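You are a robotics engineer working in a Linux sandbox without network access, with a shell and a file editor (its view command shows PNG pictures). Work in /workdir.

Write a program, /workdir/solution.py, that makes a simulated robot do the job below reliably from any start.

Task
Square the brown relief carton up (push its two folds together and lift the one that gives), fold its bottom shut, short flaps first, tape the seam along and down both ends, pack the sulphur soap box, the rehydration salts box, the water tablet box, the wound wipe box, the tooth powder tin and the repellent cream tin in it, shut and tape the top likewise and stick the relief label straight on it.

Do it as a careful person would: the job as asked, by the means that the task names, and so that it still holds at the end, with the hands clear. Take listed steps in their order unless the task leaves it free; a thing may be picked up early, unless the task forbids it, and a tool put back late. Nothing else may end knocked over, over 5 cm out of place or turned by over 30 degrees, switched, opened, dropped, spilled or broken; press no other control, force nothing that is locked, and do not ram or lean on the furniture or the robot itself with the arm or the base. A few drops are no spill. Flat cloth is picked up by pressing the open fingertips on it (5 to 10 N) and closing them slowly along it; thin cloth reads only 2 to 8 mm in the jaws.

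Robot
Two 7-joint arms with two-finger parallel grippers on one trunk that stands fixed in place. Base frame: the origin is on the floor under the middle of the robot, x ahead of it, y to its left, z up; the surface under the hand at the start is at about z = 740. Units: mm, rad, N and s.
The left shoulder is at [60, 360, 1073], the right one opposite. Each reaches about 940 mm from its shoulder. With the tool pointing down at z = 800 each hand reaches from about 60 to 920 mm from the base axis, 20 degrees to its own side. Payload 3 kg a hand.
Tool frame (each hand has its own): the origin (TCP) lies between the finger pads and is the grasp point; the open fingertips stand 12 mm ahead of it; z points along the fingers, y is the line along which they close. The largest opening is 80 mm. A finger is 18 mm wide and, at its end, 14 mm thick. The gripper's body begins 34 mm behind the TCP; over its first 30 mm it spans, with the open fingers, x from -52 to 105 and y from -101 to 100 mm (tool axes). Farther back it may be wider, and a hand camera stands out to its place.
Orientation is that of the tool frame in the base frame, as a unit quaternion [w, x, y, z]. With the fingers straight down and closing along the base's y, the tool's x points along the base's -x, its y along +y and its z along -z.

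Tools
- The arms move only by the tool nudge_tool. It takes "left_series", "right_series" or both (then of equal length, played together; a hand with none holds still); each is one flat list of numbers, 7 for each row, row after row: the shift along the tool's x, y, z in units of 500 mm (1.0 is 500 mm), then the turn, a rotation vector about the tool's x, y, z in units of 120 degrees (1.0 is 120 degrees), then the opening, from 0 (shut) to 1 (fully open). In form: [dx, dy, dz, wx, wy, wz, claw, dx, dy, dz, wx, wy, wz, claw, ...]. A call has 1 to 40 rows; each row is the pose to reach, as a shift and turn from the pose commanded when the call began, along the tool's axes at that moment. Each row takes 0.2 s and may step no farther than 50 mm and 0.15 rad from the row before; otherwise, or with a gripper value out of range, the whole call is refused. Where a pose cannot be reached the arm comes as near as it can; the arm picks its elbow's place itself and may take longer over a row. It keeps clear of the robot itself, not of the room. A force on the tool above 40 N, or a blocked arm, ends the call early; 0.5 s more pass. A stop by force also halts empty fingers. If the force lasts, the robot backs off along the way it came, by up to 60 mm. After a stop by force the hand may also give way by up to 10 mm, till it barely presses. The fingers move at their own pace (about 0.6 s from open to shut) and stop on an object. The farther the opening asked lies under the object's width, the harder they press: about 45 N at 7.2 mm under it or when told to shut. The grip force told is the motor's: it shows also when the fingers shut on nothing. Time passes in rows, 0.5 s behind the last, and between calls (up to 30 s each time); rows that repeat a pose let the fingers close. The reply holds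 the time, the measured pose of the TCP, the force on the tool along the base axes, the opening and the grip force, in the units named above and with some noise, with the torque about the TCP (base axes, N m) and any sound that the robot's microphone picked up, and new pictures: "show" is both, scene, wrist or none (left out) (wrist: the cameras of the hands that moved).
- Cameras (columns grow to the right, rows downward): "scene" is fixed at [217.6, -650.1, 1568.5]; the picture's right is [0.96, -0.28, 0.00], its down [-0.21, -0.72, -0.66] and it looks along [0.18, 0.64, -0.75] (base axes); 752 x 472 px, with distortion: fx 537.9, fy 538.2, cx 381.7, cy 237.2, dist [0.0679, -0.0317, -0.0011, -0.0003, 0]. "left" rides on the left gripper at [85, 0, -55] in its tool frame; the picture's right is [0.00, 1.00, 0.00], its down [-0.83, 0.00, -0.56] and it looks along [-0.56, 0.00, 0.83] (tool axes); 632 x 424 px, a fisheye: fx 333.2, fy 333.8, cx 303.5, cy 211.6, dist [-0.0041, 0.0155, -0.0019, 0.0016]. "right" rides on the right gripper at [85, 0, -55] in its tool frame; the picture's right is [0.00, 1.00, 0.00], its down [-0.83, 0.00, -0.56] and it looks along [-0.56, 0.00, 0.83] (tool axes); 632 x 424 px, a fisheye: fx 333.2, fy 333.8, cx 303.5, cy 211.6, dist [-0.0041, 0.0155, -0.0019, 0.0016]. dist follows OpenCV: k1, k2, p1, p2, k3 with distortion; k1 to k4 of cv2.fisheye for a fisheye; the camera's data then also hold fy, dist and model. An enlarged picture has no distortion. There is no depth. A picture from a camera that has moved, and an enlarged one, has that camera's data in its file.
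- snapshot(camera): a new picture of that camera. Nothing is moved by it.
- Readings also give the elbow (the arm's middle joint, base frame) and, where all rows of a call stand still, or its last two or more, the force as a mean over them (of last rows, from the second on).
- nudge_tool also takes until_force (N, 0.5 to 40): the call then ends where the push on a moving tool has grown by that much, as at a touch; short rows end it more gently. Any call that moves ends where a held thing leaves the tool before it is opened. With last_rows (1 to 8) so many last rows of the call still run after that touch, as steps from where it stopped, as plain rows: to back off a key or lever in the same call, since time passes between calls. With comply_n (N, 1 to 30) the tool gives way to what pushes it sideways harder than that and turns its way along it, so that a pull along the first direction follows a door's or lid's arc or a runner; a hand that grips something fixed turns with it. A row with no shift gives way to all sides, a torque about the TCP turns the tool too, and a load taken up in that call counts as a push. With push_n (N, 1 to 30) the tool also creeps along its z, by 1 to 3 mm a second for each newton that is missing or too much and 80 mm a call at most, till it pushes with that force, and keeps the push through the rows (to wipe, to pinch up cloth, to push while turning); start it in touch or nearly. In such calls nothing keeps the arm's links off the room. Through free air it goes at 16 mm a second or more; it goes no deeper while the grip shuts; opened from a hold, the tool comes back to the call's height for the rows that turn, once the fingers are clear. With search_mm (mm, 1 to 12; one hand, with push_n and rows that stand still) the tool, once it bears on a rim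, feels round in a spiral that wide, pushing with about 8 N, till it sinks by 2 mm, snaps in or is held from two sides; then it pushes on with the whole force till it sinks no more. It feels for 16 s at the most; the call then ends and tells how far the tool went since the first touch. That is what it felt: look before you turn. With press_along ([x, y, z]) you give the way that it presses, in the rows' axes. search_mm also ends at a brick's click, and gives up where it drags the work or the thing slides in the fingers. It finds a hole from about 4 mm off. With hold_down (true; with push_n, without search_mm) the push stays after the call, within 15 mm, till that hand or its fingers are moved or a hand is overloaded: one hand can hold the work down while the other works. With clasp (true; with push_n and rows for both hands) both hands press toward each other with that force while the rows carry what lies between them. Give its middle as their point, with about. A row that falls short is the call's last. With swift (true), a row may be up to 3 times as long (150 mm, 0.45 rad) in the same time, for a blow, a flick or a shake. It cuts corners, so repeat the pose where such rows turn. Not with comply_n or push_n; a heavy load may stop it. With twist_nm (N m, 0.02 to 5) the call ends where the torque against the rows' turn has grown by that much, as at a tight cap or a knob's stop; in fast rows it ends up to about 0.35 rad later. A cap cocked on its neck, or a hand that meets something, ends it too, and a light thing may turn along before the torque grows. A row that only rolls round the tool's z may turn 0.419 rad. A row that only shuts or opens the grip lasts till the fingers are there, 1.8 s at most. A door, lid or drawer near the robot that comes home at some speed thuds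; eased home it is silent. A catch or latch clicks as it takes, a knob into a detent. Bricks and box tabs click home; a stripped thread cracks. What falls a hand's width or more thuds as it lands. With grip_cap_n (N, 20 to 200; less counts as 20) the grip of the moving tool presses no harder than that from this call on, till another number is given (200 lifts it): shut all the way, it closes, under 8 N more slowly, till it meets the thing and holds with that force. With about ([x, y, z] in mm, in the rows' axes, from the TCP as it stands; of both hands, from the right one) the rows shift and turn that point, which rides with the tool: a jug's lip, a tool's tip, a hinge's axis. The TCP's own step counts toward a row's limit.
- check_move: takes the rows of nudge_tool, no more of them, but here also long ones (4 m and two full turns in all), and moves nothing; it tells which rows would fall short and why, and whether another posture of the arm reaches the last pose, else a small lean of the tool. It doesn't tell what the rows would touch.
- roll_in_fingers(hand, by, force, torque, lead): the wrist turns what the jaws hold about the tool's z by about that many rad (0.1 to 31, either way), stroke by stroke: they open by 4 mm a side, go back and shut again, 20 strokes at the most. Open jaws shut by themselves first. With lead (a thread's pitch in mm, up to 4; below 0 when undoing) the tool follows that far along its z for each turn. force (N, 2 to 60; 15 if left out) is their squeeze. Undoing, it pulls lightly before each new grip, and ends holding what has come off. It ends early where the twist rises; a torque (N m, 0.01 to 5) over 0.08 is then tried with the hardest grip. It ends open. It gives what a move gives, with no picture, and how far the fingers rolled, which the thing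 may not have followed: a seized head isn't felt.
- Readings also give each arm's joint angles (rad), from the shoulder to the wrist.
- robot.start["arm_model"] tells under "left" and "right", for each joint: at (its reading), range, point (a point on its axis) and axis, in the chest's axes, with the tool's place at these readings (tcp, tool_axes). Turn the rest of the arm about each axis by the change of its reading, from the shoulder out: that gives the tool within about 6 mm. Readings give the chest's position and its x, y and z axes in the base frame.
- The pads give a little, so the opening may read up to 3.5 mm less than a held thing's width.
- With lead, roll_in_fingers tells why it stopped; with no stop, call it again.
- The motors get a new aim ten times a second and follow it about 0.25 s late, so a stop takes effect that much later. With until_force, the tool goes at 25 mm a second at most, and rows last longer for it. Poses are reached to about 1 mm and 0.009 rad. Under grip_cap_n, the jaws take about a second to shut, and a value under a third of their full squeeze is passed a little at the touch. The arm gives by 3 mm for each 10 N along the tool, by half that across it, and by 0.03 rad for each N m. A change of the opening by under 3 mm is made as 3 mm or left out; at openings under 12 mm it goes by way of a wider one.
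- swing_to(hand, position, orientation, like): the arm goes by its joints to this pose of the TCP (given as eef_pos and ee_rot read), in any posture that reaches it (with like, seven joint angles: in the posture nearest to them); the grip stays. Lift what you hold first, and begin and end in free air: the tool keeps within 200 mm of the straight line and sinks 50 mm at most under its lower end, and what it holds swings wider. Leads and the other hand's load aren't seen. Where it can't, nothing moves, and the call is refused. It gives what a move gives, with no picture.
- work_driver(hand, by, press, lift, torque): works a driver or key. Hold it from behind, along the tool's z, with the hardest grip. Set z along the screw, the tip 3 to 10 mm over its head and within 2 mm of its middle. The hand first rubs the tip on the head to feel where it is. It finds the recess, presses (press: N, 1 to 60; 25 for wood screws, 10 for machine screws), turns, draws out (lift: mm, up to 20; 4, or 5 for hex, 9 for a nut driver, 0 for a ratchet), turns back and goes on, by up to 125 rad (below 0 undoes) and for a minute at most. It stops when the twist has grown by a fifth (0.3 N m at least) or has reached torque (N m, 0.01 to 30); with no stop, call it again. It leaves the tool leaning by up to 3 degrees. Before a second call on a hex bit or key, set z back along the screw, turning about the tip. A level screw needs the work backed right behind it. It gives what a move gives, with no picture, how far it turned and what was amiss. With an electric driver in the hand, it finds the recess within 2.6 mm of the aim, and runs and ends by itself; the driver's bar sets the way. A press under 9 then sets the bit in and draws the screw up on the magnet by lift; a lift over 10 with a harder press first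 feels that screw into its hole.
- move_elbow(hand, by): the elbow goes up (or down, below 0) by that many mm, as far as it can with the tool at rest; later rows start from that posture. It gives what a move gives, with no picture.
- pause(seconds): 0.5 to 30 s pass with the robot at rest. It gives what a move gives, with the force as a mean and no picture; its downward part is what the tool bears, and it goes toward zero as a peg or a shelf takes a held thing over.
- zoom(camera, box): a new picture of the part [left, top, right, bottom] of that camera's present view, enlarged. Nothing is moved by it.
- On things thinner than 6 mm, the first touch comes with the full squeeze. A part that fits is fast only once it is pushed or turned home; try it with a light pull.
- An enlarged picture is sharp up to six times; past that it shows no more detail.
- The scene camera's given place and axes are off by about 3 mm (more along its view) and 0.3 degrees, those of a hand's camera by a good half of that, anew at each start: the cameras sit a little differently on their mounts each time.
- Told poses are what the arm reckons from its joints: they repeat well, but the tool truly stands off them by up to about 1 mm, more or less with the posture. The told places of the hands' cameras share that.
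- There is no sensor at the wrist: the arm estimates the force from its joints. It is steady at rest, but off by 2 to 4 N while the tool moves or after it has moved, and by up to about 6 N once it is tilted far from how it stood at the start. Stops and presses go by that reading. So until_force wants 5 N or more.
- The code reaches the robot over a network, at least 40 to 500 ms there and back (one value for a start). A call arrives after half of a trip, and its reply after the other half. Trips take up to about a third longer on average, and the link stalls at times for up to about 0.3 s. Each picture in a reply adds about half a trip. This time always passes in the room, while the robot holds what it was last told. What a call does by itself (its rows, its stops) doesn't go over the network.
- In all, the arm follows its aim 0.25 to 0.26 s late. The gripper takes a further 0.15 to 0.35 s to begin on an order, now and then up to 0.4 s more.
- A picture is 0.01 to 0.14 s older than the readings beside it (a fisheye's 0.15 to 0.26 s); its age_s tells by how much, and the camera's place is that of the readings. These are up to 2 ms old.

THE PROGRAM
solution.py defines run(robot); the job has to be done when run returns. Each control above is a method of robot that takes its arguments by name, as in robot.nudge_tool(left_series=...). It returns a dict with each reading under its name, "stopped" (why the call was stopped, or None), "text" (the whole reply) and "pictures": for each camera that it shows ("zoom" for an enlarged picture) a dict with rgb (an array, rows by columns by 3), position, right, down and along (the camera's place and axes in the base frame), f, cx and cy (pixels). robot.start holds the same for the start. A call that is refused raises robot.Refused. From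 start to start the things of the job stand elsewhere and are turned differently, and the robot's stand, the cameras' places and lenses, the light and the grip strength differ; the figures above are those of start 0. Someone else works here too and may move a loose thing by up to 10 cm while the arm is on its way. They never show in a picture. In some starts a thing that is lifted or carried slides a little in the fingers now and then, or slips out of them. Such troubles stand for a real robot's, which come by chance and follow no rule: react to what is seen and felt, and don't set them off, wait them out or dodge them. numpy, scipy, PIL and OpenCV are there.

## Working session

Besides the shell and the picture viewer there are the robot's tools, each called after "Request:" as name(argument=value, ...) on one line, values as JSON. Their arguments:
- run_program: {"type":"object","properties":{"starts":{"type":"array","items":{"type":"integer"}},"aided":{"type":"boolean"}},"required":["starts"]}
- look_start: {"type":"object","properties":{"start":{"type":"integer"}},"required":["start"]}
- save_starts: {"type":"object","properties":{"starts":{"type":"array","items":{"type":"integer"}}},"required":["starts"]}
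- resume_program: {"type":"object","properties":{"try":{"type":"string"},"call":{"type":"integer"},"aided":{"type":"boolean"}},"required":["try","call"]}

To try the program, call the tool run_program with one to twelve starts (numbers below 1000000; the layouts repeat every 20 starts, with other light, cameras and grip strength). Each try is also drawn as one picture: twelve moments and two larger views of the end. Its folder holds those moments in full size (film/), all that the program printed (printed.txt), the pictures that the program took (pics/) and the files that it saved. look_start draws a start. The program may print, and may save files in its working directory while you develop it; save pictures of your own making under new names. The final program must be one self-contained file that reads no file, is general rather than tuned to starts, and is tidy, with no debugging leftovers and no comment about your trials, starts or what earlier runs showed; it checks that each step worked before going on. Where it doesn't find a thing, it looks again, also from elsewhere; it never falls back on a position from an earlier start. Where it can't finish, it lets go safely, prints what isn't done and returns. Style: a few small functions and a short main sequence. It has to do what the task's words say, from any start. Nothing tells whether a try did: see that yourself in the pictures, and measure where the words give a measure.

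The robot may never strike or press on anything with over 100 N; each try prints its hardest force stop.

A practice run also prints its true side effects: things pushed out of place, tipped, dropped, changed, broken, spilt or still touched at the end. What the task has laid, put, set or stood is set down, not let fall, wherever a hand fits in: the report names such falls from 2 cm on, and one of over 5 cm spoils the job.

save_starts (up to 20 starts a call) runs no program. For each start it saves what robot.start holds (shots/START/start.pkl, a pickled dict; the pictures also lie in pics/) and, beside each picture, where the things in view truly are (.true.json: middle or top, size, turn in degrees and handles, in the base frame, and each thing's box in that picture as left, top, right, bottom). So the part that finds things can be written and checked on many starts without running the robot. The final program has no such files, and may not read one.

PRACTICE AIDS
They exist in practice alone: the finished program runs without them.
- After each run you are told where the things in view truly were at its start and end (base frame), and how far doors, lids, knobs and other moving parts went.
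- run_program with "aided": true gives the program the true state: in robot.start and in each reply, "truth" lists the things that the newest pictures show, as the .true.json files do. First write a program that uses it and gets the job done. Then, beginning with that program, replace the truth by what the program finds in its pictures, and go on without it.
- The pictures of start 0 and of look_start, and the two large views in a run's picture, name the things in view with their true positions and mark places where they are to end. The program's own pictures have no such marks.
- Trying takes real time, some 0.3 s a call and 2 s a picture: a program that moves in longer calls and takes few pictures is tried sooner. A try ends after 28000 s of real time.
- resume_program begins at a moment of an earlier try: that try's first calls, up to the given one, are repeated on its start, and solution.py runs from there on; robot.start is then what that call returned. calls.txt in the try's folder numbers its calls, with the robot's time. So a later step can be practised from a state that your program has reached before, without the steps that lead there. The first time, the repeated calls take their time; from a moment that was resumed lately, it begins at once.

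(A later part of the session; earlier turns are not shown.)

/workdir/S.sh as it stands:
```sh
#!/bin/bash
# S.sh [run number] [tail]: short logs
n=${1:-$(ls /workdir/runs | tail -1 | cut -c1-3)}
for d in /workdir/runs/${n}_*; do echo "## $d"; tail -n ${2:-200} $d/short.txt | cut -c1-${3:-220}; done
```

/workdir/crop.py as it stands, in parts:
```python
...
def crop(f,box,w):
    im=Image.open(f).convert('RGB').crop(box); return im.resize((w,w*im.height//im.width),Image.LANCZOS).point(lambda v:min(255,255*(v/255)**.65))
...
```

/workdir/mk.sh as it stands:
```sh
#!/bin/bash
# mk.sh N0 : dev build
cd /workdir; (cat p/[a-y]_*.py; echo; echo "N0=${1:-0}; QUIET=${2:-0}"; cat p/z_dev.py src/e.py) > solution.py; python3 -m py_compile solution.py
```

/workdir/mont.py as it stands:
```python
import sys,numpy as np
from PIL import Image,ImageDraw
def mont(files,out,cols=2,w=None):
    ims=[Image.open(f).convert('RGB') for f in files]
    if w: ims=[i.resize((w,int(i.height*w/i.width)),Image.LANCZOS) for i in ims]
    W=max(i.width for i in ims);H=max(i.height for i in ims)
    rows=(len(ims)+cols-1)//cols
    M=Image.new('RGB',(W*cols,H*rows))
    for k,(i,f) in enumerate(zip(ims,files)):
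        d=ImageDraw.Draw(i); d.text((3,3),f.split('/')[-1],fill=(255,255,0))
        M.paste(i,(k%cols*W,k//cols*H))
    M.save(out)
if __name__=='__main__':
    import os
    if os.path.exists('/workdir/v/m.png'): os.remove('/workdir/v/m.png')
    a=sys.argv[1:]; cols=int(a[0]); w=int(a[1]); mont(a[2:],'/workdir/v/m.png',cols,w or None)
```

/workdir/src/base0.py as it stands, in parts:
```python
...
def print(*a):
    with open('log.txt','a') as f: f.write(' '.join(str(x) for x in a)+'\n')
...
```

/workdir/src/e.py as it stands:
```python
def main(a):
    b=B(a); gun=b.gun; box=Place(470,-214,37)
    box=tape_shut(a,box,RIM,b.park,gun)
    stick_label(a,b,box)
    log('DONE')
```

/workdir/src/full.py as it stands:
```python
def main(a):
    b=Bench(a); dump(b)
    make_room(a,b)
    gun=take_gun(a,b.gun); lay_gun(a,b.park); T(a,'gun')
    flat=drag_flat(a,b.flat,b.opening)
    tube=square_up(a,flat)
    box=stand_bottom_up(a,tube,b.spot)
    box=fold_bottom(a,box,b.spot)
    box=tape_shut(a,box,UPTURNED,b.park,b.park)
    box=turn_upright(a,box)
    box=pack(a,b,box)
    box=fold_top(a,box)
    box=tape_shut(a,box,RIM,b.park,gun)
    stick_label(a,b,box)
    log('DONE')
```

View /workdir/runs/085_start3/film.png

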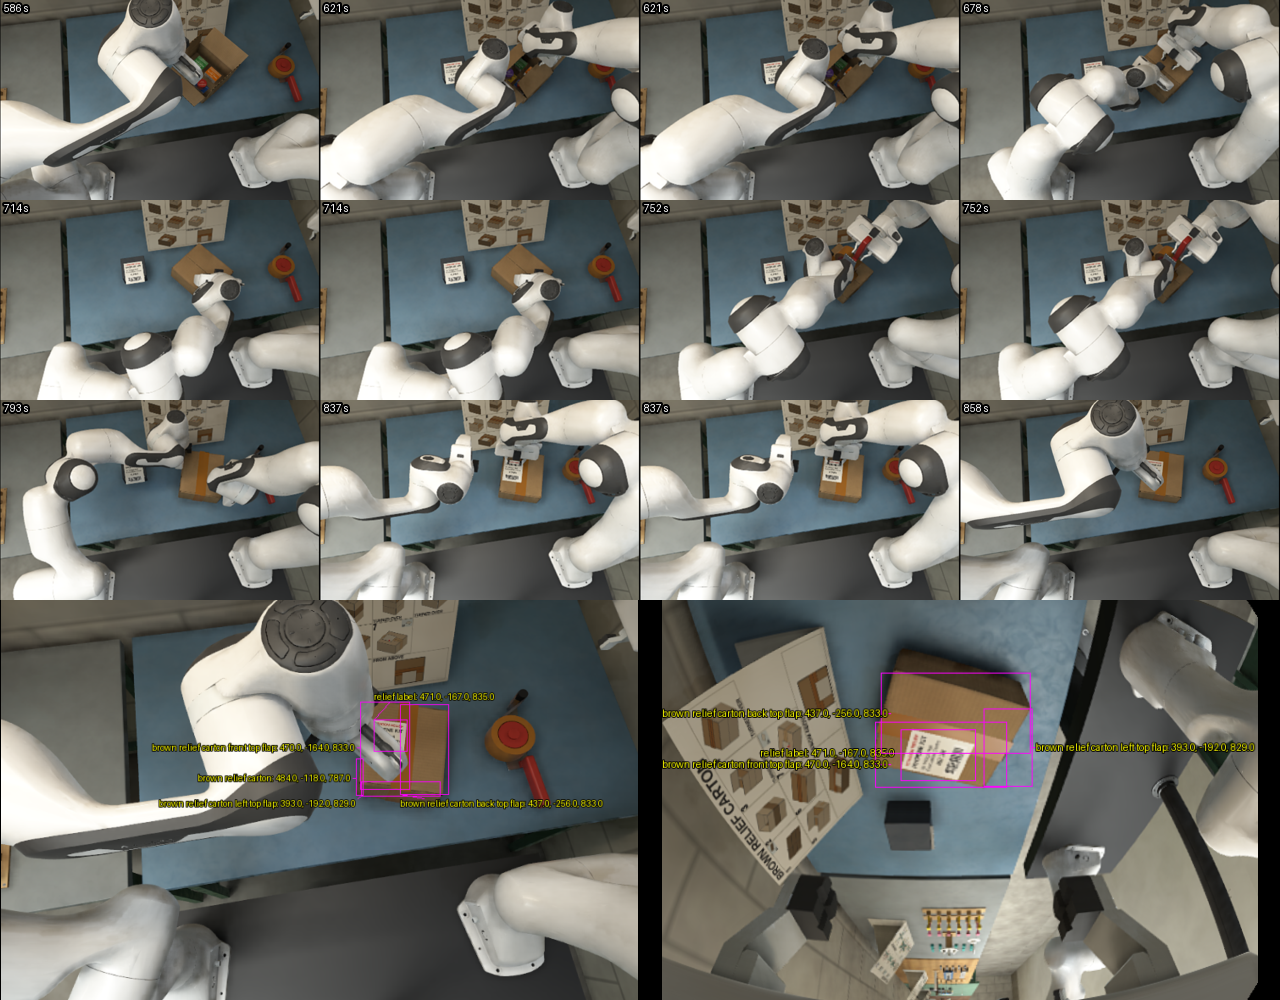

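```bash
cd /workdir && cp src/full.py src/e.py && ./mk.sh 0 0
```

```text
(no output)
```

Request:
run_program(starts=[0,1,2,4,5,6], aided=true)

```text
start 0: the program ran to its end; ended at 48 s after 16 calls; force stops 0; side effects: relief tabs broken; relief tabs is still touched; picture: runs/086_start0/film.png
truly, at the start (base frame, mm): brown relief carton middle [465.0, -46.0, 742.0], turned -77.0 degrees; sulphur soap box middle [277.0, 136.0, 754.0], turned 154.0 degrees; brown relief carton inside top [426.0, -54.0, 838.0], turned -77.0 degrees; rehydration salts box middle [439.0, 288.0, 756.0], turned -159.0 degrees; water tablet box middle [438.0, 141.0, 752.0], turned 58.0 degrees; wound wipe box middle [310.0, 265.0, 755.0], turned 160.0 degrees; tooth powder tin middle [489.0, 393.0, 757.0], turned 120.0 degrees; repellent cream tin middle [588.0, 337.0, 754.0], turned -146.0 degrees; relief label middle [541.0, 164.0, 815.0], turned -101.0 degrees; label feeder middle [568.0, 159.0, 777.0], turned -101.0 degrees; brown relief carton left bottom flap middle [373.0, -51.0, 749.0], turned to 0.0 degrees (shut 90.0, open 0.0); brown relief carton left wall middle [461.0, -31.0, 749.0], turned to 2.0 degrees (shut 90.0, open 0.0); brown relief carton front bottom flap middle [373.0, -67.0, 742.0], turned to 0.0 degrees (shut 90.0, open 0.0); brown relief carton left top flap middle [549.0, -11.0, 749.0], turned to 0.0 degrees (shut 90.0, open 0.0); brown relief carton front top flap middle [556.0, -25.0, 742.0], turned to 0.0 degrees (shut 90.0, open 0.0); brown relief carton back bottom flap middle [415.0, -252.0, 752.0], turned to 0.0 degrees (shut 90.0, open 0.0)
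truly, at the end (base frame, mm): brown relief carton middle [465.0, -46.0, 742.0], turned -77.0 degrees; sulphur soap box middle [277.0, 136.0, 754.0], turned 154.0 degrees; brown relief carton inside top [426.0, -54.0, 838.0], turned -77.0 degrees; rehydration salts box middle [439.0, 288.0, 756.0], turned -159.0 degrees; water tablet box middle [394.0, 406.0, 970.0], turned 2.0 degrees; wound wipe box middle [310.0, 265.0, 755.0], turned 160.0 degrees; tooth powder tin middle [489.0, 393.0, 757.0], turned 120.0 degrees; repellent cream tin middle [588.0, 337.0, 754.0], turned -146.0 degrees; relief label middle [541.0, 164.0, 815.0], turned -101.0 degrees; red tape gun middle [439.0, -458.0, 769.0], turned 0.0 degrees; label feeder middle [568.0, 159.0, 777.0], turned -101.0 degrees; brown relief carton right bottom flap middle [422.0, -266.0, 745.0], turned to -0.0 degrees (shut 90.0, open 0.0)
truly, parts that move: brown relief carton left bottom flap turns from 90 (shut) to 0 (open) degrees: 0 at the start, 0 to 0 on the way, 0 at the end; brown relief carton left wall turns from 90 (shut) to 0 (open) degrees: 2 at the start, 2 to 2 on the way, 2 at the end; brown relief carton front bottom flap turns from 90 (shut) to 0 (open) degrees: 0 at the start, 0 to 0 on the way, 0 at the end; brown relief carton left top flap turns from 90 (shut) to 0 (open) degrees: 0 at the start, 0 to 0 on the way, 0 at the end; brown relief carton front top flap turns from 90 (shut) to 0 (open) degrees: 0 at the start, 0 to 0 on the way, 0 at the end; brown relief carton back bottom flap turns from 90 (shut) to 0 (open) degrees: 0 at the start, 0 to 0 on the way, 0 at the end; brown relief carton right bottom flap turns from 90 (shut) to 0 (open) degrees: -0 at the start, -0 to -0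 on the way, -0 at the end

start 1: the program ran to its end; ended at 199 s after 54 calls; force stops 0; side effects: none; picture: runs/086_start1/film.png
truly, at the start (base frame, mm): brown relief carton middle [435.0, -172.0, 742.0], turned -69.0 degrees; sulphur soap box middle [281.0, 138.0, 754.0], turned 87.0 degrees; brown relief carton inside top [398.0, -186.0, 838.0], turned -69.0 degrees; rehydration salts box middle [449.0, 249.0, 756.0], turned 94.0 degrees; water tablet box middle [356.0, 186.0, 752.0], turned -82.0 degrees; wound wipe box middle [327.0, 39.0, 755.0], turned -167.0 degrees; tooth powder tin middle [361.0, 314.0, 757.0], turned -125.0 degrees; repellent cream tin middle [643.0, 242.0, 754.0], turned 112.0 degrees; relief label middle [453.0, 59.0, 815.0], turned -82.0 degrees; label feeder middle [481.0, 63.0, 777.0], turned -82.0 degrees; brown relief carton left top flap middle [513.0, -125.0, 749.0], turned to 0.0 degrees (shut 90.0, open 0.0); brown relief carton left wall middle [430.0, -158.0, 749.0], turned to 2.0 degrees (shut 90.0, open 0.0); brown relief carton front top flap middle [522.0, -138.0, 742.0], turned to 0.0 degrees (shut 90.0, open 0.0); brown relief carton left bottom flap middle [346.0, -191.0, 749.0], turned to 0.0 degrees (shut 90.0, open 0.0); brown relief carton back top flap middle [592.0, -314.0, 752.0], turned to 0.0 degrees (shut 90.0, open 0.0); brown relief carton front bottom flap middle [348.0, -206.0, 742.0], turned to 0.0 degrees (shut 90.0, open 0.0)
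truly, at the end (base frame, mm): brown relief carton middle [368.0, -264.0, 881.0], turned -90.0 degrees; sulphur soap box middle [281.0, 138.0, 754.0], turned 87.0 degrees; brown relief carton inside top [465.0, -264.0, 921.0], turned -90.0 degrees; rehydration salts box middle [449.0, 249.0, 756.0], turned 94.0 degrees; water tablet box middle [356.0, 186.0, 752.0], turned -82.0 degrees; wound wipe box middle [327.0, 39.0, 755.0], turned -167.0 degrees; tooth powder tin middle [361.0, 314.0, 757.0], turned -125.0 degrees; repellent cream tin middle [643.0, 242.0, 754.0], turned 112.0 degrees; relief label middle [453.0, 59.0, 815.0], turned -82.0 degrees; brown relief carton front bottom flap middle [368.0, -264.0, 975.0], turned to 0.0 degrees (shut 90.0, open 0.0); brown relief carton right bottom flap middle [466.0, -329.0, 924.0], turned to 89.3 degrees (shut 90.0, open 0.0); brown relief carton left bottom flap middle [465.0, -202.0, 923.0], turned to 89.7 degrees (shut 90.0, open 0.0); brown relief carton back bottom flap middle [562.0, -267.0, 975.0], turned to 0.1 degrees (shut 90.0, open 0.0); brown relief carton right wall middle [465.0, -377.0, 881.0], turned to 89.2 degrees (shut 90.0, open 0.0); brown relief carton left wall middle [466.0, -154.0, 881.0], turned to 89.2 degrees (shut 90.0, open 0.0); brown relief carton back wall middle [562.0, -267.0, 881.0], turned to 90.8 degrees (shut 90.0, open 0.0)
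truly, parts that move: brown relief carton left top flap turns from 90 (shut) to 0 (open) degrees: 0 at the start, 0 to 0 on the way, 0 at the end; brown relief carton left wall turns from 90 (shut) to 0 (open) degrees: 2 at the start, 2 to 135 on the way, 89.2 at the end; brown relief carton front top flap turns from 90 (shut) to 0 (open) degrees: 0 at the start, 0 to 0 on the way, 0 at the end; brown relief carton left bottom flap turns from 90 (shut) to 0 (open) degrees: 0 at the start, 0 to 146.4 on the way, 89.7 at the end; brown relief carton back top flap turns from 90 (shut) to 0 (open) degrees: 0 at the start, 0 to 0.1 on the way, 0.1 at the end; brown relief carton front bottom flap turns from 90 (shut) to 0 (open) degrees: 0 at the start, 0 to 0 on the way, 0 at the end; brown relief carton back bottom flap turns from 90 (shut) to 0 (open) degrees: 0 at the start, 0 to 0.1 on the way, 0.1 at the end; brown relief carton right bottom flap turns from 90 (shut) to 0 (open) degrees: -0 at the start, -0 to 145.8 on the way, 89.3 at the end

start 2: the program ran to its end; ended at 389 s after 119 calls; force stops 1, the hardest at 48 N; side effects: relief carton front bottom is still touched; relief gun is still touched; picture: runs/086_start2/film.png
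truly, at the start (base frame, mm): brown relief carton middle [474.0, -235.0, 742.0], turned -77.0 degrees; sulphur soap box middle [457.0, 142.0, 754.0], turned 134.0 degrees; brown relief carton inside top [435.0, -243.0, 838.0], turned -77.0 degrees; rehydration salts box middle [481.0, 11.0, 756.0], turned -164.0 degrees; water tablet box middle [581.0, 120.0, 752.0], turned 178.0 degrees; wound wipe box middle [442.0, -72.0, 755.0], turned -174.0 degrees; tooth powder tin middle [666.0, 91.0, 757.0], turned -93.0 degrees; repellent cream tin middle [728.0, 169.0, 754.0], turned -162.0 degrees; relief label middle [655.0, -25.0, 815.0], turned -92.0 degrees; brown relief carton back top flap middle [607.0, -399.0, 752.0], turned to 0.0 degrees (shut 90.0, open 0.0); brown relief carton right top flap middle [607.0, -415.0, 745.0], turned to -0.0 degrees (shut 90.0, open 0.0); brown relief carton left top flap middle [558.0, -200.0, 749.0], turned to 0.0 degrees (shut 90.0, open 0.0); brown relief carton front top flap middle [565.0, -214.0, 742.0], turned to 0.0 degrees (shut 90.0, open 0.0); brown relief carton back wall middle [516.0, -420.0, 752.0], turned to 178.0 degrees (shut 90.0, open 0.0); label feeder middle [683.0, -25.0, 777.0], turned -92.0 degrees; brown relief carton left wall middle [471.0, -220.0, 749.0], turned to 2.0 degrees (shut 90.0, open 0.0)
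truly, at the end (base frame, mm): brown relief carton middle [447.0, -176.0, 881.0], turned -146.0 degrees; sulphur soap box middle [457.0, 142.0, 754.0], turned 134.0 degrees; rehydration salts box middle [487.0, 13.0, 756.0], turned 90.0 degrees; water tablet box middle [581.0, 120.0, 752.0], turned 178.0 degrees; wound wipe box middle [547.0, 193.0, 755.0], turned -90.0 degrees; tooth powder tin middle [666.0, 91.0, 757.0], turned -93.0 degrees; repellent cream tin middle [728.0, 169.0, 754.0], turned -162.0 degrees; relief label middle [655.0, -25.0, 815.0], turned -92.0 degrees; brown relief carton left bottom flap middle [557.0, -221.0, 923.0], turned to 90.2 degrees (shut 90.0, open 0.0); red tape gun middle [425.0, -300.0, 1090.0], turned 35.0 degrees; brown relief carton front bottom flap middle [474.0, -216.0, 927.0], turned to 90.3 degrees (shut 90.0, open 0.0); brown relief carton back bottom flap middle [532.0, -295.0, 927.0], turned to 90.2 degrees (shut 90.0, open 0.0); brown relief carton right bottom flap middle [449.0, -290.0, 923.0], turned to 90.0 degrees (shut 90.0, open 0.0); brown relief carton back wall middle [559.0, -335.0, 881.0], turned to 88.6 degrees (shut 90.0, open 0.0); brown relief carton front top flap middle [448.0, -177.0, 788.0], turned to 0.4 degrees (shut 90.0, open 0.0); brown relief carton right wall middle [410.0, -318.0, 881.0], turned to 91.4 degrees (shut 90.0, open 0.0)
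truly, parts that move: brown relief carton back top flap turns from 90 (shut) to 0 (open) degrees: 0 at the start, 0 to 1.9 on the way, 1.2 at the end; brown relief carton right top flap turns from 90 (shut) to 0 (open) degrees: -0 at the start, -0 to -0 on the way, -0 at the end; brown relief carton left top flap turns from 90 (shut) to 0 (open) degrees: 0 at the start, 0 to 0 on the way, 0 at the end; brown relief carton front top flap turns from 90 (shut) to 0 (open) degrees: 0 at the start, 0 to 1.4 on the way, 0.4 at the end; brown relief carton back wall turns from 90 (shut) to 0 (open) degrees: 178 at the start, 45 to 178 on the way, 88.6 at the end; brown relief carton left wall turns from 90 (shut) to 0 (open) degrees: 2 at the start, 2 to 135 on the way, 91.4 at the end; brown relief carton back bottom flap turns from 90 (shut) to 0 (open) degrees: 0 at the start, 0 to 90.2 on the way, 90.2 at the end; brown relief carton right bottom flap turns from 90 (shut) to 0 (open) degrees: -0 at the start, -0 to 146.4 on the way, 90 at the end

start 4: the program ran to its end; ended at 114 s after 37 calls; force stops 0; side effects: none; picture: runs/086_start4/film.png
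truly, at the start (base frame, mm): brown relief carton middle [419.0, -103.0, 742.0], turned -78.0 degrees; sulphur soap box middle [507.0, 180.0, 754.0], turned 135.0 degrees; brown relief carton inside top [380.0, -111.0, 838.0], turned -78.0 degrees; rehydration salts box middle [381.0, 215.0, 756.0], turned 175.0 degrees; water tablet box middle [541.0, 299.0, 752.0], turned 54.0 degrees; wound wipe box middle [458.0, 77.0, 755.0], turned 129.0 degrees; tooth powder tin middle [673.0, 247.0, 757.0], turned -121.0 degrees; repellent cream tin middle [759.0, 245.0, 754.0], turned -87.0 degrees; relief label middle [639.0, 122.0, 815.0], turned -83.0 degrees; brown relief carton back top flap middle [549.0, -270.0, 752.0], turned to 0.0 degrees (shut 90.0, open 0.0); brown relief carton right top flap middle [548.0, -286.0, 745.0], turned to -0.0 degrees (shut 90.0, open 0.0); brown relief carton back wall middle [457.0, -289.0, 752.0], turned to 178.0 degrees (shut 90.0, open 0.0); brown relief carton right wall middle [460.0, -304.0, 745.0], turned to 2.0 degrees (shut 90.0, open 0.0); brown relief carton front top flap middle [511.0, -84.0, 742.0], turned to 0.0 degrees (shut 90.0, open 0.0); brown relief carton left top flap middle [504.0, -70.0, 749.0], turned to 0.0 degrees (shut 90.0, open 0.0); red tape gun middle [579.0, -460.0, 769.0], turned -22.0 degrees
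truly, at the end (base frame, mm): sulphur soap box middle [507.0, 180.0, 754.0], turned 135.0 degrees; brown relief carton inside top [401.0, -128.0, 839.0], turned -90.0 degrees; rehydration salts box middle [381.0, 215.0, 756.0], turned 175.0 degrees; water tablet box middle [541.0, 299.0, 752.0], turned 54.0 degrees; wound wipe box middle [458.0, 77.0, 755.0], turned 129.0 degrees; tooth powder tin middle [673.0, 247.0, 757.0], turned -121.0 degrees; repellent cream tin middle [759.0, 245.0, 754.0], turned -87.0 degrees; relief label middle [639.0, 122.0, 815.0], turned -83.0 degrees
truly, parts that move: brown relief carton back top flap turns from 90 (shut) to 0 (open) degrees: 0 at the start, 0 to 0 on the way, 0 at the end; brown relief carton right top flap turns from 90 (shut) to 0 (open) degrees: -0 at the start, -0 to -0 on the way, -0 at the end; brown relief carton back wall turns from 90 (shut) to 0 (open) degrees: 178 at the start, 176.2 to 178 on the way, 176.2 at the end; brown relief carton right wall turns from 90 (shut) to 0 (open) degrees: 2 at the start, 2 to 2 on the way, 2 at the end; brown relief carton front top flap turns from 90 (shut) to 0 (open) degrees: 0 at the start, 0 to 0.2 on the way, 0.2 at the end; brown relief carton left top flap turns from 90 (shut) to 0 (open) degrees: 0 at the start, 0 to 0.2 on the way, 0.2 at the end; brown relief carton back bottom flap turns from 90 (shut) to 0 (open) degrees: 0 at the start, 0 to 0.1 on the way, 0.1 at the end; brown relief carton right bottom flap turns from 90 (shut) to 0 (open) degrees: -0 at the start, -0 to -0 on the way, -0 at the end

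start 5: the program ran to its end; ended at 94 s after 42 calls; force stops 1, the hardest at 40 N; side effects: none; picture: runs/086_start5/film.png
truly, at the start (base frame, mm): brown relief carton middle [608.0, -55.0, 742.0], turned -125.0 degrees; sulphur soap box middle [442.0, 136.0, 754.0], turned -124.0 degrees; brown relief carton inside top [575.0, -32.0, 838.0], turned -125.0 degrees; rehydration salts box middle [575.0, 217.0, 756.0], turned 3.0 degrees; water tablet box middle [455.0, 317.0, 752.0], turned -93.0 degrees; wound wipe box middle [585.0, 325.0, 755.0], turned 127.0 degrees; tooth powder tin middle [568.0, 133.0, 757.0], turned -81.0 degrees; repellent cream tin middle [714.0, 349.0, 754.0], turned 38.0 degrees; relief label middle [682.0, 171.0, 815.0], turned -87.0 degrees; brown relief carton left bottom flap middle [542.0, 9.0, 749.0], turned to 0.0 degrees (shut 90.0, open 0.0); brown relief carton front bottom flap middle [530.0, -2.0, 742.0], turned to 0.0 degrees (shut 90.0, open 0.0); brown relief carton back bottom flap middle [423.0, -158.0, 752.0], turned to 0.0 degrees (shut 90.0, open 0.0); brown relief carton right bottom flap middle [417.0, -172.0, 745.0], turned to -0.0 degrees (shut 90.0, open 0.0); brown relief carton left wall middle [616.0, -42.0, 749.0], turned to 2.0 degrees (shut 90.0, open 0.0); brown relief carton back wall middle [500.0, -211.0, 752.0], turned to 178.0 degrees (shut 90.0, open 0.0); brown relief carton right wall middle [491.0, -224.0, 745.0], turned to 2.0 degrees (shut 90.0, open 0.0)
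truly, at the end (base frame, mm): brown relief carton middle [489.0, -84.0, 742.0], turned -90.0 degrees; sulphur soap box middle [457.0, 132.0, 754.0], turned -90.0 degrees; brown relief carton inside top [449.0, -84.0, 838.0], turned -90.0 degrees; rehydration salts box middle [575.0, 217.0, 756.0], turned 3.0 degrees; water tablet box middle [455.0, 317.0, 752.0], turned -93.0 degrees; wound wipe box middle [585.0, 325.0, 755.0], turned 127.0 degrees; tooth powder tin middle [568.0, 133.0, 757.0], turned -81.0 degrees; repellent cream tin middle [714.0, 349.0, 754.0], turned 38.0 degrees; relief label middle [682.0, 171.0, 815.0], turned -87.0 degrees; brown relief carton right wall middle [488.0, -289.0, 745.0], turned to 2.0 degrees (shut 90.0, open 0.0); brown relief carton left wall middle [489.0, -69.0, 749.0], turned to 2.0 degrees (shut 90.0, open 0.0); brown relief carton back wall middle [488.0, -274.0, 752.0], turned to 178.0 degrees (shut 90.0, open 0.0); brown relief carton left bottom flap middle [399.0, -68.0, 749.0], turned to 0.0 degrees (shut 90.0, open 0.0); brown relief carton right top flap middle [578.0, -289.0, 745.0], turned to -0.0 degrees (shut 90.0, open 0.0); brown relief carton right bottom flap middle [398.0, -288.0, 745.0], turned to 0.0 degrees (shut 90.0, open 0.0); brown relief carton left top flap middle [579.0, -69.0, 749.0], turned to 0.0 degrees (shut 90.0, open 0.0)
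truly, parts that move: brown relief carton left bottom flap turns from 90 (shut) to 0 (open) degrees: 0 at the start, 0 to 0 on the way, 0 at the end; brown relief carton front bottom flap turns from 90 (shut) to 0 (open) degrees: 0 at the start, 0 to 0 on the way, 0 at the end; brown relief carton back bottom flap turns from 90 (shut) to 0 (open) degrees: 0 at the start, 0 to 0 on the way, 0 at the end; brown relief carton right bottom flap turns from 90 (shut) to 0 (open) degrees: -0 at the start, -0 to -0 on the way, 0 at the end; brown relief carton left wall turns from 90 (shut) to 0 (open) degrees: 2 at the start, 2 to 2 on the way, 2 at the end; brown relief carton back wall turns from 90 (shut) to 0 (open) degrees: 178 at the start, 178 to 178 on the way, 178 at the end; brown relief carton right wall turns from 90 (shut) to 0 (open) degrees: 2 at the start, 2 to 2 on the way, 2 at the end; brown relief carton right top flap turns from 90 (shut) to 0 (open) degrees: -0 at the start, -0 to -0 on the way, -0 at the end

start 6: the program ran to its end; ended at 323 s after 99 calls; force stops 1, the hardest at 46 N; side effects: relief carton front bottom is still touched; relief gun is still touched; picture: runs/086_start6/film.png
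truly, at the start (base frame, mm): brown relief carton middle [471.0, -220.0, 742.0], turned -70.0 degrees; sulphur soap box middle [389.0, 59.0, 754.0], turned 168.0 degrees; brown relief carton inside top [434.0, -234.0, 838.0], turned -70.0 degrees; rehydration salts box middle [509.0, 73.0, 756.0], turned 154.0 degrees; water tablet box middle [388.0, 179.0, 752.0], turned -61.0 degrees; wound wipe box middle [517.0, -34.0, 755.0], turned 74.0 degrees; tooth powder tin middle [718.0, 177.0, 757.0], turned 107.0 degrees; repellent cream tin middle [639.0, 122.0, 754.0], turned -61.0 degrees; relief label middle [639.0, 7.0, 815.0], turned -103.0 degrees; label feeder middle [666.0, 1.0, 777.0], turned -103.0 degrees; brown relief carton left wall middle [466.0, -206.0, 749.0], turned to 2.0 degrees (shut 90.0, open 0.0); brown relief carton left top flap middle [551.0, -176.0, 749.0], turned to 0.0 degrees (shut 90.0, open 0.0); brown relief carton front top flap middle [559.0, -189.0, 742.0], turned to 0.0 degrees (shut 90.0, open 0.0); brown relief carton left bottom flap middle [381.0, -237.0, 749.0], turned to 0.0 degrees (shut 90.0, open 0.0); brown relief carton front bottom flap middle [383.0, -252.0, 742.0], turned to 0.0 degrees (shut 90.0, open 0.0); brown relief carton back wall middle [535.0, -399.0, 752.0], turned to 178.0 degrees (shut 90.0, open 0.0)
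truly, at the end (base frame, mm): brown relief carton middle [403.0, -193.0, 881.0], turned -146.0 degrees; sulphur soap box middle [389.0, 59.0, 754.0], turned 168.0 degrees; brown relief carton inside top [457.0, -273.0, 921.0], turned -146.0 degrees; rehydration salts box middle [509.0, 73.0, 756.0], turned 154.0 degrees; water tablet box middle [388.0, 179.0, 752.0], turned -61.0 degrees; wound wipe box middle [517.0, -34.0, 755.0], turned 74.0 degrees; tooth powder tin middle [718.0, 177.0, 757.0], turned 107.0 degrees; repellent cream tin middle [639.0, 122.0, 754.0], turned -61.0 degrees; relief label middle [639.0, 7.0, 815.0], turned -103.0 degrees; brown relief carton left bottom flap middle [512.0, -237.0, 923.0], turned to 90.1 degrees (shut 90.0, open 0.0); red tape gun middle [382.0, -319.0, 1090.0], turned 34.0 degrees; brown relief carton left wall middle [551.0, -210.0, 881.0], turned to 90.9 degrees (shut 90.0, open 0.0); brown relief carton front bottom flap middle [430.0, -233.0, 927.0], turned to 90.3 degrees (shut 90.0, open 0.0); brown relief carton back bottom flap middle [487.0, -312.0, 927.0], turned to 90.2 degrees (shut 90.0, open 0.0); brown relief carton right bottom flap middle [405.0, -307.0, 923.0], turned to 90.0 degrees (shut 90.0, open 0.0); brown relief carton left top flap middle [551.0, -210.0, 792.0], turned to 0.0 degrees (shut 90.0, open 0.0)
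truly, parts that move: brown relief carton left wall turns from 90 (shut) to 0 (open) degrees: 2 at the start, 2 to 135 on the way, 90.9 at the end; brown relief carton left top flap turns from 90 (shut) to 0 (open) degrees: 0 at the start, 0 to 0 on the way, 0 at the end; brown relief carton front top flap turns from 90 (shut) to 0 (open) degrees: 0 at the start, 0 to 1.9 on the way, 1.9 at the end; brown relief carton left bottom flap turns from 90 (shut) to 0 (open) degrees: 0 at the start, 0 to 146.3 on the way, 90.1 at the end; brown relief carton front bottom flap turns from 90 (shut) to 0 (open) degrees: 0 at the start, 0 to 90.3 on the way, 90.3 at the end; brown relief carton back wall turns from 90 (shut) to 0 (open) degrees: 178 at the start, 45 to 178 on the way, 89.1 at the end; brown relief carton back bottom flap turns from 90 (shut) to 0 (open) degrees: 0 at the start, 0 to 90.3 on the way, 90.2 at the end; brown relief carton back top flap turns from 90 (shut) to 0 (open) degrees: 0 at the start, 0 to 0.5 on the way, 0.5 at the end
```

```bash
cd /workdir; ./S.sh 086 4 260
```

```text
## /workdir/runs/086_start0
   14 TEXT ['heard: crack']
> set_aside @14 water tablet box left
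   15 TEXT ['left hand out of reach, approached as far as the arm can: row 19 (row 19: joint 4 at its end (1 is at the shoulder); short by 14.0 mm and 0.07 rad)']
TROUBLE 15 a pose was out of reach ['make_room:984', 'set_aside:967']
## /workdir/runs/086_start1
  fit@48 carton (466,-266,89.1) [0, 0, -1, 1, 7] 0.91 | C[368,-269,881] y-90 t90 I[464,-269,921] kw 90 lw 90 rw 90
> tuck_short_flaps @48
  fit@53 carton (466,-264,89.4) [0, 1, 93, 1, 99] 0.72 | C[368,-264,881] y-90 t90 I[465,-264,921] kw 91 lbf 90 lw 89 rbf 89 rw 89
TROUBLE 53 the carton does not stand as it should ['fold_bottom:688', 'find_box:464']
## /workdir/runs/086_start2
   112 TEXT ['heard: rip, rip']
   116 TEXT ['heard: rip']
117[389] r[404,-317,1123] F[-1,-1,0] w21.8 q[-1.2,-0.2,0.8,2.3,0.8,2.1,0.3] in row 6 (right hand): the force on the tool passed its limit at 48 N (the readings are from after the stop); the commande
TROUBLE 117 stopped in row 6 (right hand): the force on the tool passed its limit at 48 N (the readings are from after the stop); the commanded pose is now the measured one ['tape_shut:849', 'stroke:818', 'move:801']
## /workdir/runs/086_start4
> square_up @27
   31 TEXT ['heard: thud']
  fit@36 carton (438,-324,0.4) [177] 0.99 | I[401,-128,839]
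TROUBLE 36 the carton did not stay square ['square_up:597']
## /workdir/runs/086_start5
  fit@38 carton (486,-84,0.5)  0.96 | C[489,-84,742] y-90 t0 I[449,-84,838] kw 178 lw 2
> square_up @38
41[94] l[484,46,753] F[-1,0,-1] q[0.4,0.6,0.2,2.2,-0.3,0.3,-0.7] r[489,-402,753] F[0,0,0] q[-0.0,0.4,-0.0,2.6,0.1,0.2,-1.8] in row 4 (right hand): the force on the tool passed its limit at 40 N (the readings are from after the stop); the commande
TROUBLE 41 stopped in row 4 (right hand): the force on the tool passed its limit at 40 N (the readings are from after the stop); the commanded pose is now the measured one ['square_up:589']
## /workdir/runs/086_start6
   93 TEXT ['heard: rip, rip']
   97 TEXT ['heard: rip']
98[323] r[357,-335,1131] F[0,-3,1] w22.0 q[-0.9,-0.3,0.5,2.4,0.7,2.2,0.2] in row 6 (right hand): the force on the tool passed its limit at 46 N (the readings are from after the stop); the commande
TROUBLE 98 stopped in row 6 (right hand): the force on the tool passed its limit at 46 N (the readings are from after the stop); the commanded pose is now the measured one ['tape_shut:849', 'stroke:818', 'move:801']
```

```bash
cd /workdir && for s in 0 1 2 4 5 6; do grep "^edges" runs/086_start$s/short.txt; done; tail -9 runs/086_start0/log.txt | cut -c1-170; echo; sed -n '/> square_up/,$p' runs/086_start4/log.txt | cut -c1-170;  sed -n '/> square_up/,$p' runs/086_start5/log.txt | cut -c1-170; python3 mont.py 2 640 runs/086_start1/fit_053* runs/086_start4/film/09* runs/086_start5/film/11* runs/086_start6/film/11*
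```

```text
edges 220.0 -768.0 504.0 682.0 open (390,-66,0.0) park (420,-576,0.0) spot (480,-136,33.0) worth 36
edges 224.0 -860.0 404.0 686.0 open (390,-245,0.0) park (424,-755,0.0) spot (464,-270,33.0) worth 56
edges 372.0 -964.0 308.0 794.0 open (487,-274,0.0) park (572,-784,0.0) spot (502,-254,33.0) worth 11
edges 320.0 -812.0 460.0 806.0 open (435,-129,0.0) park (520,-639,0.0) spot (510,-199,33.0) worth 65
edges 372.0 -812.0 456.0 854.0 open (487,-85,0.0) park (572,-595,0.0) spot (522,-130,33.0) worth 65
edges 320.0 -908.0 356.0 798.0 open (435,-216,0.0) park (520,-726,0.0) spot (460,-271,33.0) worth 53
  fit@11 water (439,143,57.5)  0.84 | [438,141,752] y58 t0
12[38] l[428,124,787] F[-2,1,1] q[-1.4,-0.6,2.2,2.5,0.1,0.3,1.8] 
13[40] l[428,123,760] F[0,0,1] q[-1.5,-0.7,2.3,2.5,0.2,0.3,1.7] 
14[42] l[428,123,761] F[-1,1,1] w37.2 q[-1.5,-0.7,2.3,2.5,0.2,0.3,1.7] 
   14 TEXT ['heard: crack']
> set_aside @14 water tablet box left
15[47] l[375,406,979] F[-1,1,0] w37.2 q[-1.0,-1.3,1.1,3.0,1.4,1.2,-1.0] 
   15 TEXT ['left hand out of reach, approached as far as the arm can: row 19 (row 19: joint 4 at its end (1 is at the shoulder); short by 14.0 mm and 0.07 rad)']
TROUBLE 15 a pose was out of reach ['make_room:984', 'set_aside:967']

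> square_up @27
28[64] l[434,3,781] F[-1,0,0] q[0.5,0.5,0.2,2.3,-0.3,0.4,-0.6] r[438,-453,780] F[3,-1,2] q[-1.8,1.1,1.2,2.6,-1.6,1.0,-0.9] 
29[65] l[434,3,753] F[-1,-1,-1] q[0.6,0.6,0.2,2.3,-0.3,0.3,-0.6] r[438,-453,754] F[2,-1,1] q[-1.7,1.1,1.2,2.6,-1.6,1.0,-0.8] 
30[68] l[434,-6,753] F[-2,13,3] q[0.6,0.6,0.2,2.3,-0.3,0.4,-0.6] r[438,-433,754] F[2,-18,1] q[-1.7,1.1,1.2,2.6,-1.6,1.0,-0.8] 
31[76] l[435,-103,901] F[-2,0,0] q[0.4,0.3,0.4,2.2,0.0,0.4,-0.8] r[437,-314,933] F[0,-1,1] q[-1.8,1.1,1.8,2.7,-1.1,1.1,-0.7] 
   31 TEXT ['heard: thud']
33[109] l[434,-56,857] F[-2,-1,0] q[0.5,0.4,0.3,2.2,-0.1,0.5,-0.6] r[438,-369,908] F[2,1,1] q[-1.9,1.1,1.7,2.7,-1.2,1.1,-0.8] 
34[110] l[435,4,916] F[-1,0,0] q[0.4,0.1,0.4,2.4,-0.0,0.6,-0.8] r[437,-410,968] F[3,0,-1] q[-2.0,1.1,1.9,2.6,-1.1,1.3,-0.9] 
35[113] l[308,-16,1227] F[-1,0,0] q[0.4,-0.6,0.5,2.2,0.3,1.2,-0.2] r[435,-424,1227] F[1,-1,1] q[-1.9,1.1,2.3,2.2,-0.6,1.7,-1.0] 
36[114] l[308,-16,1227] F[-1,0,0] q[0.4,-0.6,0.5,2.2,0.3,1.2,-0.2] r[435,-424,1227] F[1,0,1] q[-1.9,1.1,2.3,2.2,-0.6,1.7,-1.0] 
  fit@36 carton (438,-324,0.4) [177] 0.99 | I[401,-128,839]
TROUBLE 36 the carton did not stay square ['square_up:597']
> square_up @38
39[91] l[484,49,781] F[-2,-1,1] q[0.4,0.5,0.2,2.3,-0.2,0.4,-0.8] r[488,-407,780] F[-1,1,1] q[-0.0,0.3,-0.1,2.6,0.1,0.2,-1.8] 
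40[92] l[484,49,753] F[-1,-2,-1] q[0.4,0.6,0.2,2.3,-0.3,0.3,-0.7] r[489,-407,753] F[-2,1,2] q[-0.0,0.4,-0.0,2.6,0.1,0.2,-1.8] 
41[94] l[484,46,753] F[-1,0,-1] q[0.4,0.6,0.2,2.2,-0.3,0.3,-0.7] r[489,-402,753] F[0,0,0] q[-0.0,0.4,-0.0,2.6,0.1,0.2,-1.8] in row 4 (right hand): the force on the tool p
TROUBLE 41 stopped in row 4 (right hand): the force on the tool passed its limit at 40 N (the readings are from after the stop); the commanded pose is now the measured on
```

View /workdir/v/m.png

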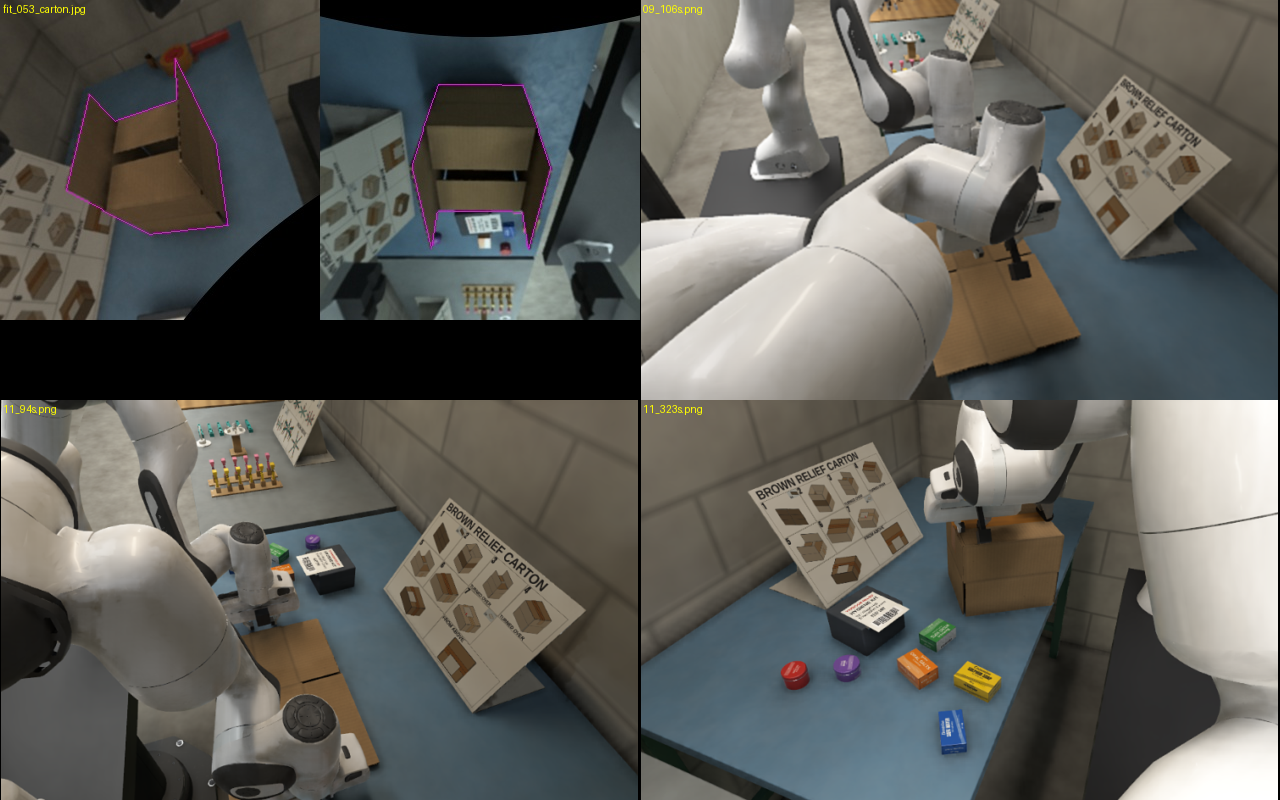

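```bash
cd /workdir && sed -n '/> stroke/,$p' runs/086_start2/log.txt | cut -c1-120 | tail -9; grep -A1 "^91\|^9[3-9]" runs/073_start3/log.txt | grep " r\[" | cut -c1-110 | head -5; python3 - <<'EOF'
from PIL import Image
im=Image.open('/workdir/runs/086_start2/film.png'); print(im.size); im.crop((0,600,1280,1000)).save('/workdir/v/m.png')
EOF
```

```text
112[378] r[470,-271,1122] F[2,0,2] w21.8 q[-1.1,0.1,0.9,2.1,0.8,1.9,0.7] 
   112 TEXT ['heard: rip, rip']
113[381] l[547,-176,975] F[-1,2,-1] q[0.6,0.5,0.3,1.8,-0.1,0.6,-0.1] 
114[382] l[546,-177,943] F[-1,0,0] q[0.6,0.5,0.2,1.8,-0.1,0.5,-0.1] 
115[385] l[546,-178,943] F[-1,1,15] q[0.6,0.5,0.2,1.8,-0.1,0.5,-0.1] 
116[387] r[433,-296,1122] F[1,0,2] w21.8 q[-1.1,-0.0,0.9,2.2,0.8,2.0,0.6] 
   116 TEXT ['heard: rip']
117[389] r[404,-317,1123] F[-1,-1,0] w21.8 q[-1.2,-0.2,0.8,2.3,0.8,2.1,0.3] in row 6 (right hand): the force on the tool
TROUBLE 117 stopped in row 6 (right hand): the force on the tool passed its limit at 48 N (the readings are from after t
93[305] r[404,-263,1129] F[6,4,4] w22.1 q[-0.7,-0.2,0.4,2.3,0.9,2.0,0.6] 
94[309] r[261,-356,1065] F[7,2,-3] w21.8 q[-0.8,-0.3,0.1,2.7,0.6,2.1,-0.7] 
95[311] r[256,-360,994] F[1,2,-3] w23.1 q[-0.7,-0.1,0.1,2.8,0.6,1.9,-0.8] 
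96[313] r[279,-344,1021] F[4,3,-5] w23.1 q[-0.7,-0.2,0.1,2.7,0.7,1.9,-0.5] 
97[314] r[288,-339,1030] F[2,1,-6] w23.1 q[-0.7,-0.2,0.2,2.7,0.7,1.9,-0.4] 
(1280, 1000)
```

View /workdir/v/m.png

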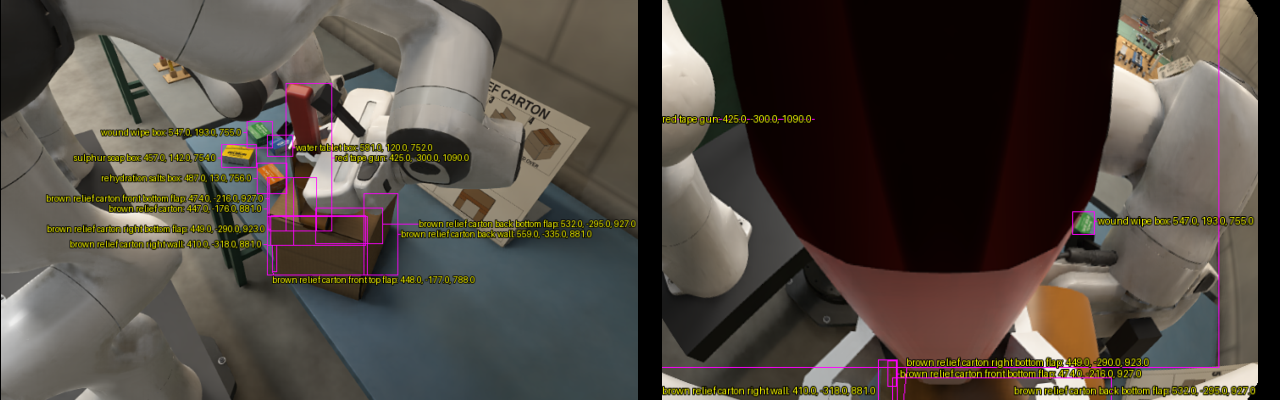

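```bash
cd /workdir && for s in 2 6; do sed -n '/> flatten/,$p' runs/086_start$s/log.txt | grep "fit\| r\[" | sed 's/ q\[[^]]*\]//g; s/l\[[^]]*\] F\[[^]]*\]//' | cut -c1-130 | tail -17; done
```

```text
99[342] r[498,-722,1046] F[1,-1,-1] 
100[343] r[498,-722,1045] F[0,-1,-1] 
  fit@100 gun (568,-784,0.6)  0.96 | 
101[346] r[523,-803,840] F[0,0,1] 
102[347] r[523,-803,840] F[0,0,1] 
  fit@102 gun (572,-785,0.9)  0.91 | [565,-786,769] y0 t0
103[349] r[526,-804,770] F[0,0,1] 
104[351] r[527,-804,771] F[-1,0,1] w21.8 
105[353] r[526,-804,800] F[-1,1,-3] w21.8 
106[356] r[527,-805,1020] F[0,1,-5] w21.8 
107[360] r[657,-384,1215] F[0,-1,-6] w21.8 
108[364] r[637,-154,1059] F[2,0,-5] w21.8 
109[369] r[602,-178,1130] F[2,0,-7] w21.8 
110[372] r[559,-208,1122] F[2,1,4] w21.8 
112[378] r[470,-271,1122] F[2,0,2] w21.8 
116[387] r[433,-296,1122] F[1,0,2] w21.8 
117[389] r[404,-317,1123] F[-1,-1,0] w21.8 in row 6 (right hand): the force on the tool passed its limit at 48 N (the readings are
80[281] r[467,-684,1052] F[0,1,0] 
81[281] r[467,-684,1052] F[0,1,1] 
  fit@81 gun (520,-726,0.2)  0.95 | 
82[284] r[473,-745,839] F[-1,-1,-1] 
83[285] r[473,-745,839] F[-1,0,-2] 
  fit@83 gun (518,-726,0.5)  0.86 | [517,-728,769] y0 t0
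84[287] r[471,-745,769] F[1,0,-3] 
85[289] r[470,-745,769] F[-1,-2,-3] w22.0 
86[290] r[470,-745,799] F[0,-2,-6] w22.0 
87[292] r[472,-746,1018] F[-1,-1,-6] w22.0 
88[296]S r[613,-401,1214] F[2,-4,-4] w22.0 
89[300] r[594,-172,1058] F[1,-3,-4] w22.0 
90[304] r[560,-194,1131] F[3,-2,5] w22.2 
91[308] r[516,-225,1131] F[1,-3,3] w22.0 
93[313] r[426,-288,1131] F[1,-2,3] w22.0 
97[321] r[389,-312,1131] F[1,-1,4] w22.0 
98[323] r[357,-335,1131] F[0,-3,1] w22.0 in row 6 (right hand): the force on the tool passed its limit at 46 N (the readings are f
```

```bash
cd /workdir && cat t_fit.py | head -12; python3 mont.py 4 320 runs/086_start2/fit_100_gun.jpg runs/086_start2/fit_102_gun.jpg runs/086_start6/fit_083_gun.jpg runs/086_start0/fit_011_water.jpg; python3 - <<'EOF'
import cv2,numpy as np
im=cv2.imread('/workdir/runs/086_start1/fit_053_carton.jpg'); h=cv2.cvtColor(np.float32(im),cv2.COLOR_BGR2HSV)
for x,y in ((470,105),(500,100),(422,170),(543,170),(90,150),(195,150),(150,190),(480,145)): print(x,y,h[y-3:y+3,x-3:x+3].reshape(-1,3).mean(0).round(2))
EOF
```

```text
from vlib import *
import pickle
def short(*a): pass
def pics_of(run,*names):
    sq=pickle.load(open(f'runs/{run}/bench.pkl','rb'))[0]
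    out=[]
    for n in names:
        p=loadpic(f'runs/{run}/pics/{n}'); out.append(dict(p,axes=Rotation.from_rotvec(sq[n.split('_')[1]]).as_matrix().T@p['axes']))
    return out
if __name__=='__main__':
    print(tape_seen(pics_of('073_start3','133_left','133_right'),Place(472,-218,33.8),189.5))
470 105 [46.48  0.35 41.69]
500 100 [50.83  0.36 42.25]
422 170 [43.64  0.35 62.08]
543 170 [44.45  0.5  38.06]
90 150 [29.14  0.47 66.56]
195 150 [32.31  0.46 56.92]
150 190 [ 30.35   0.48 100.28]
480 145 [42.86  0.35 99.81]
```

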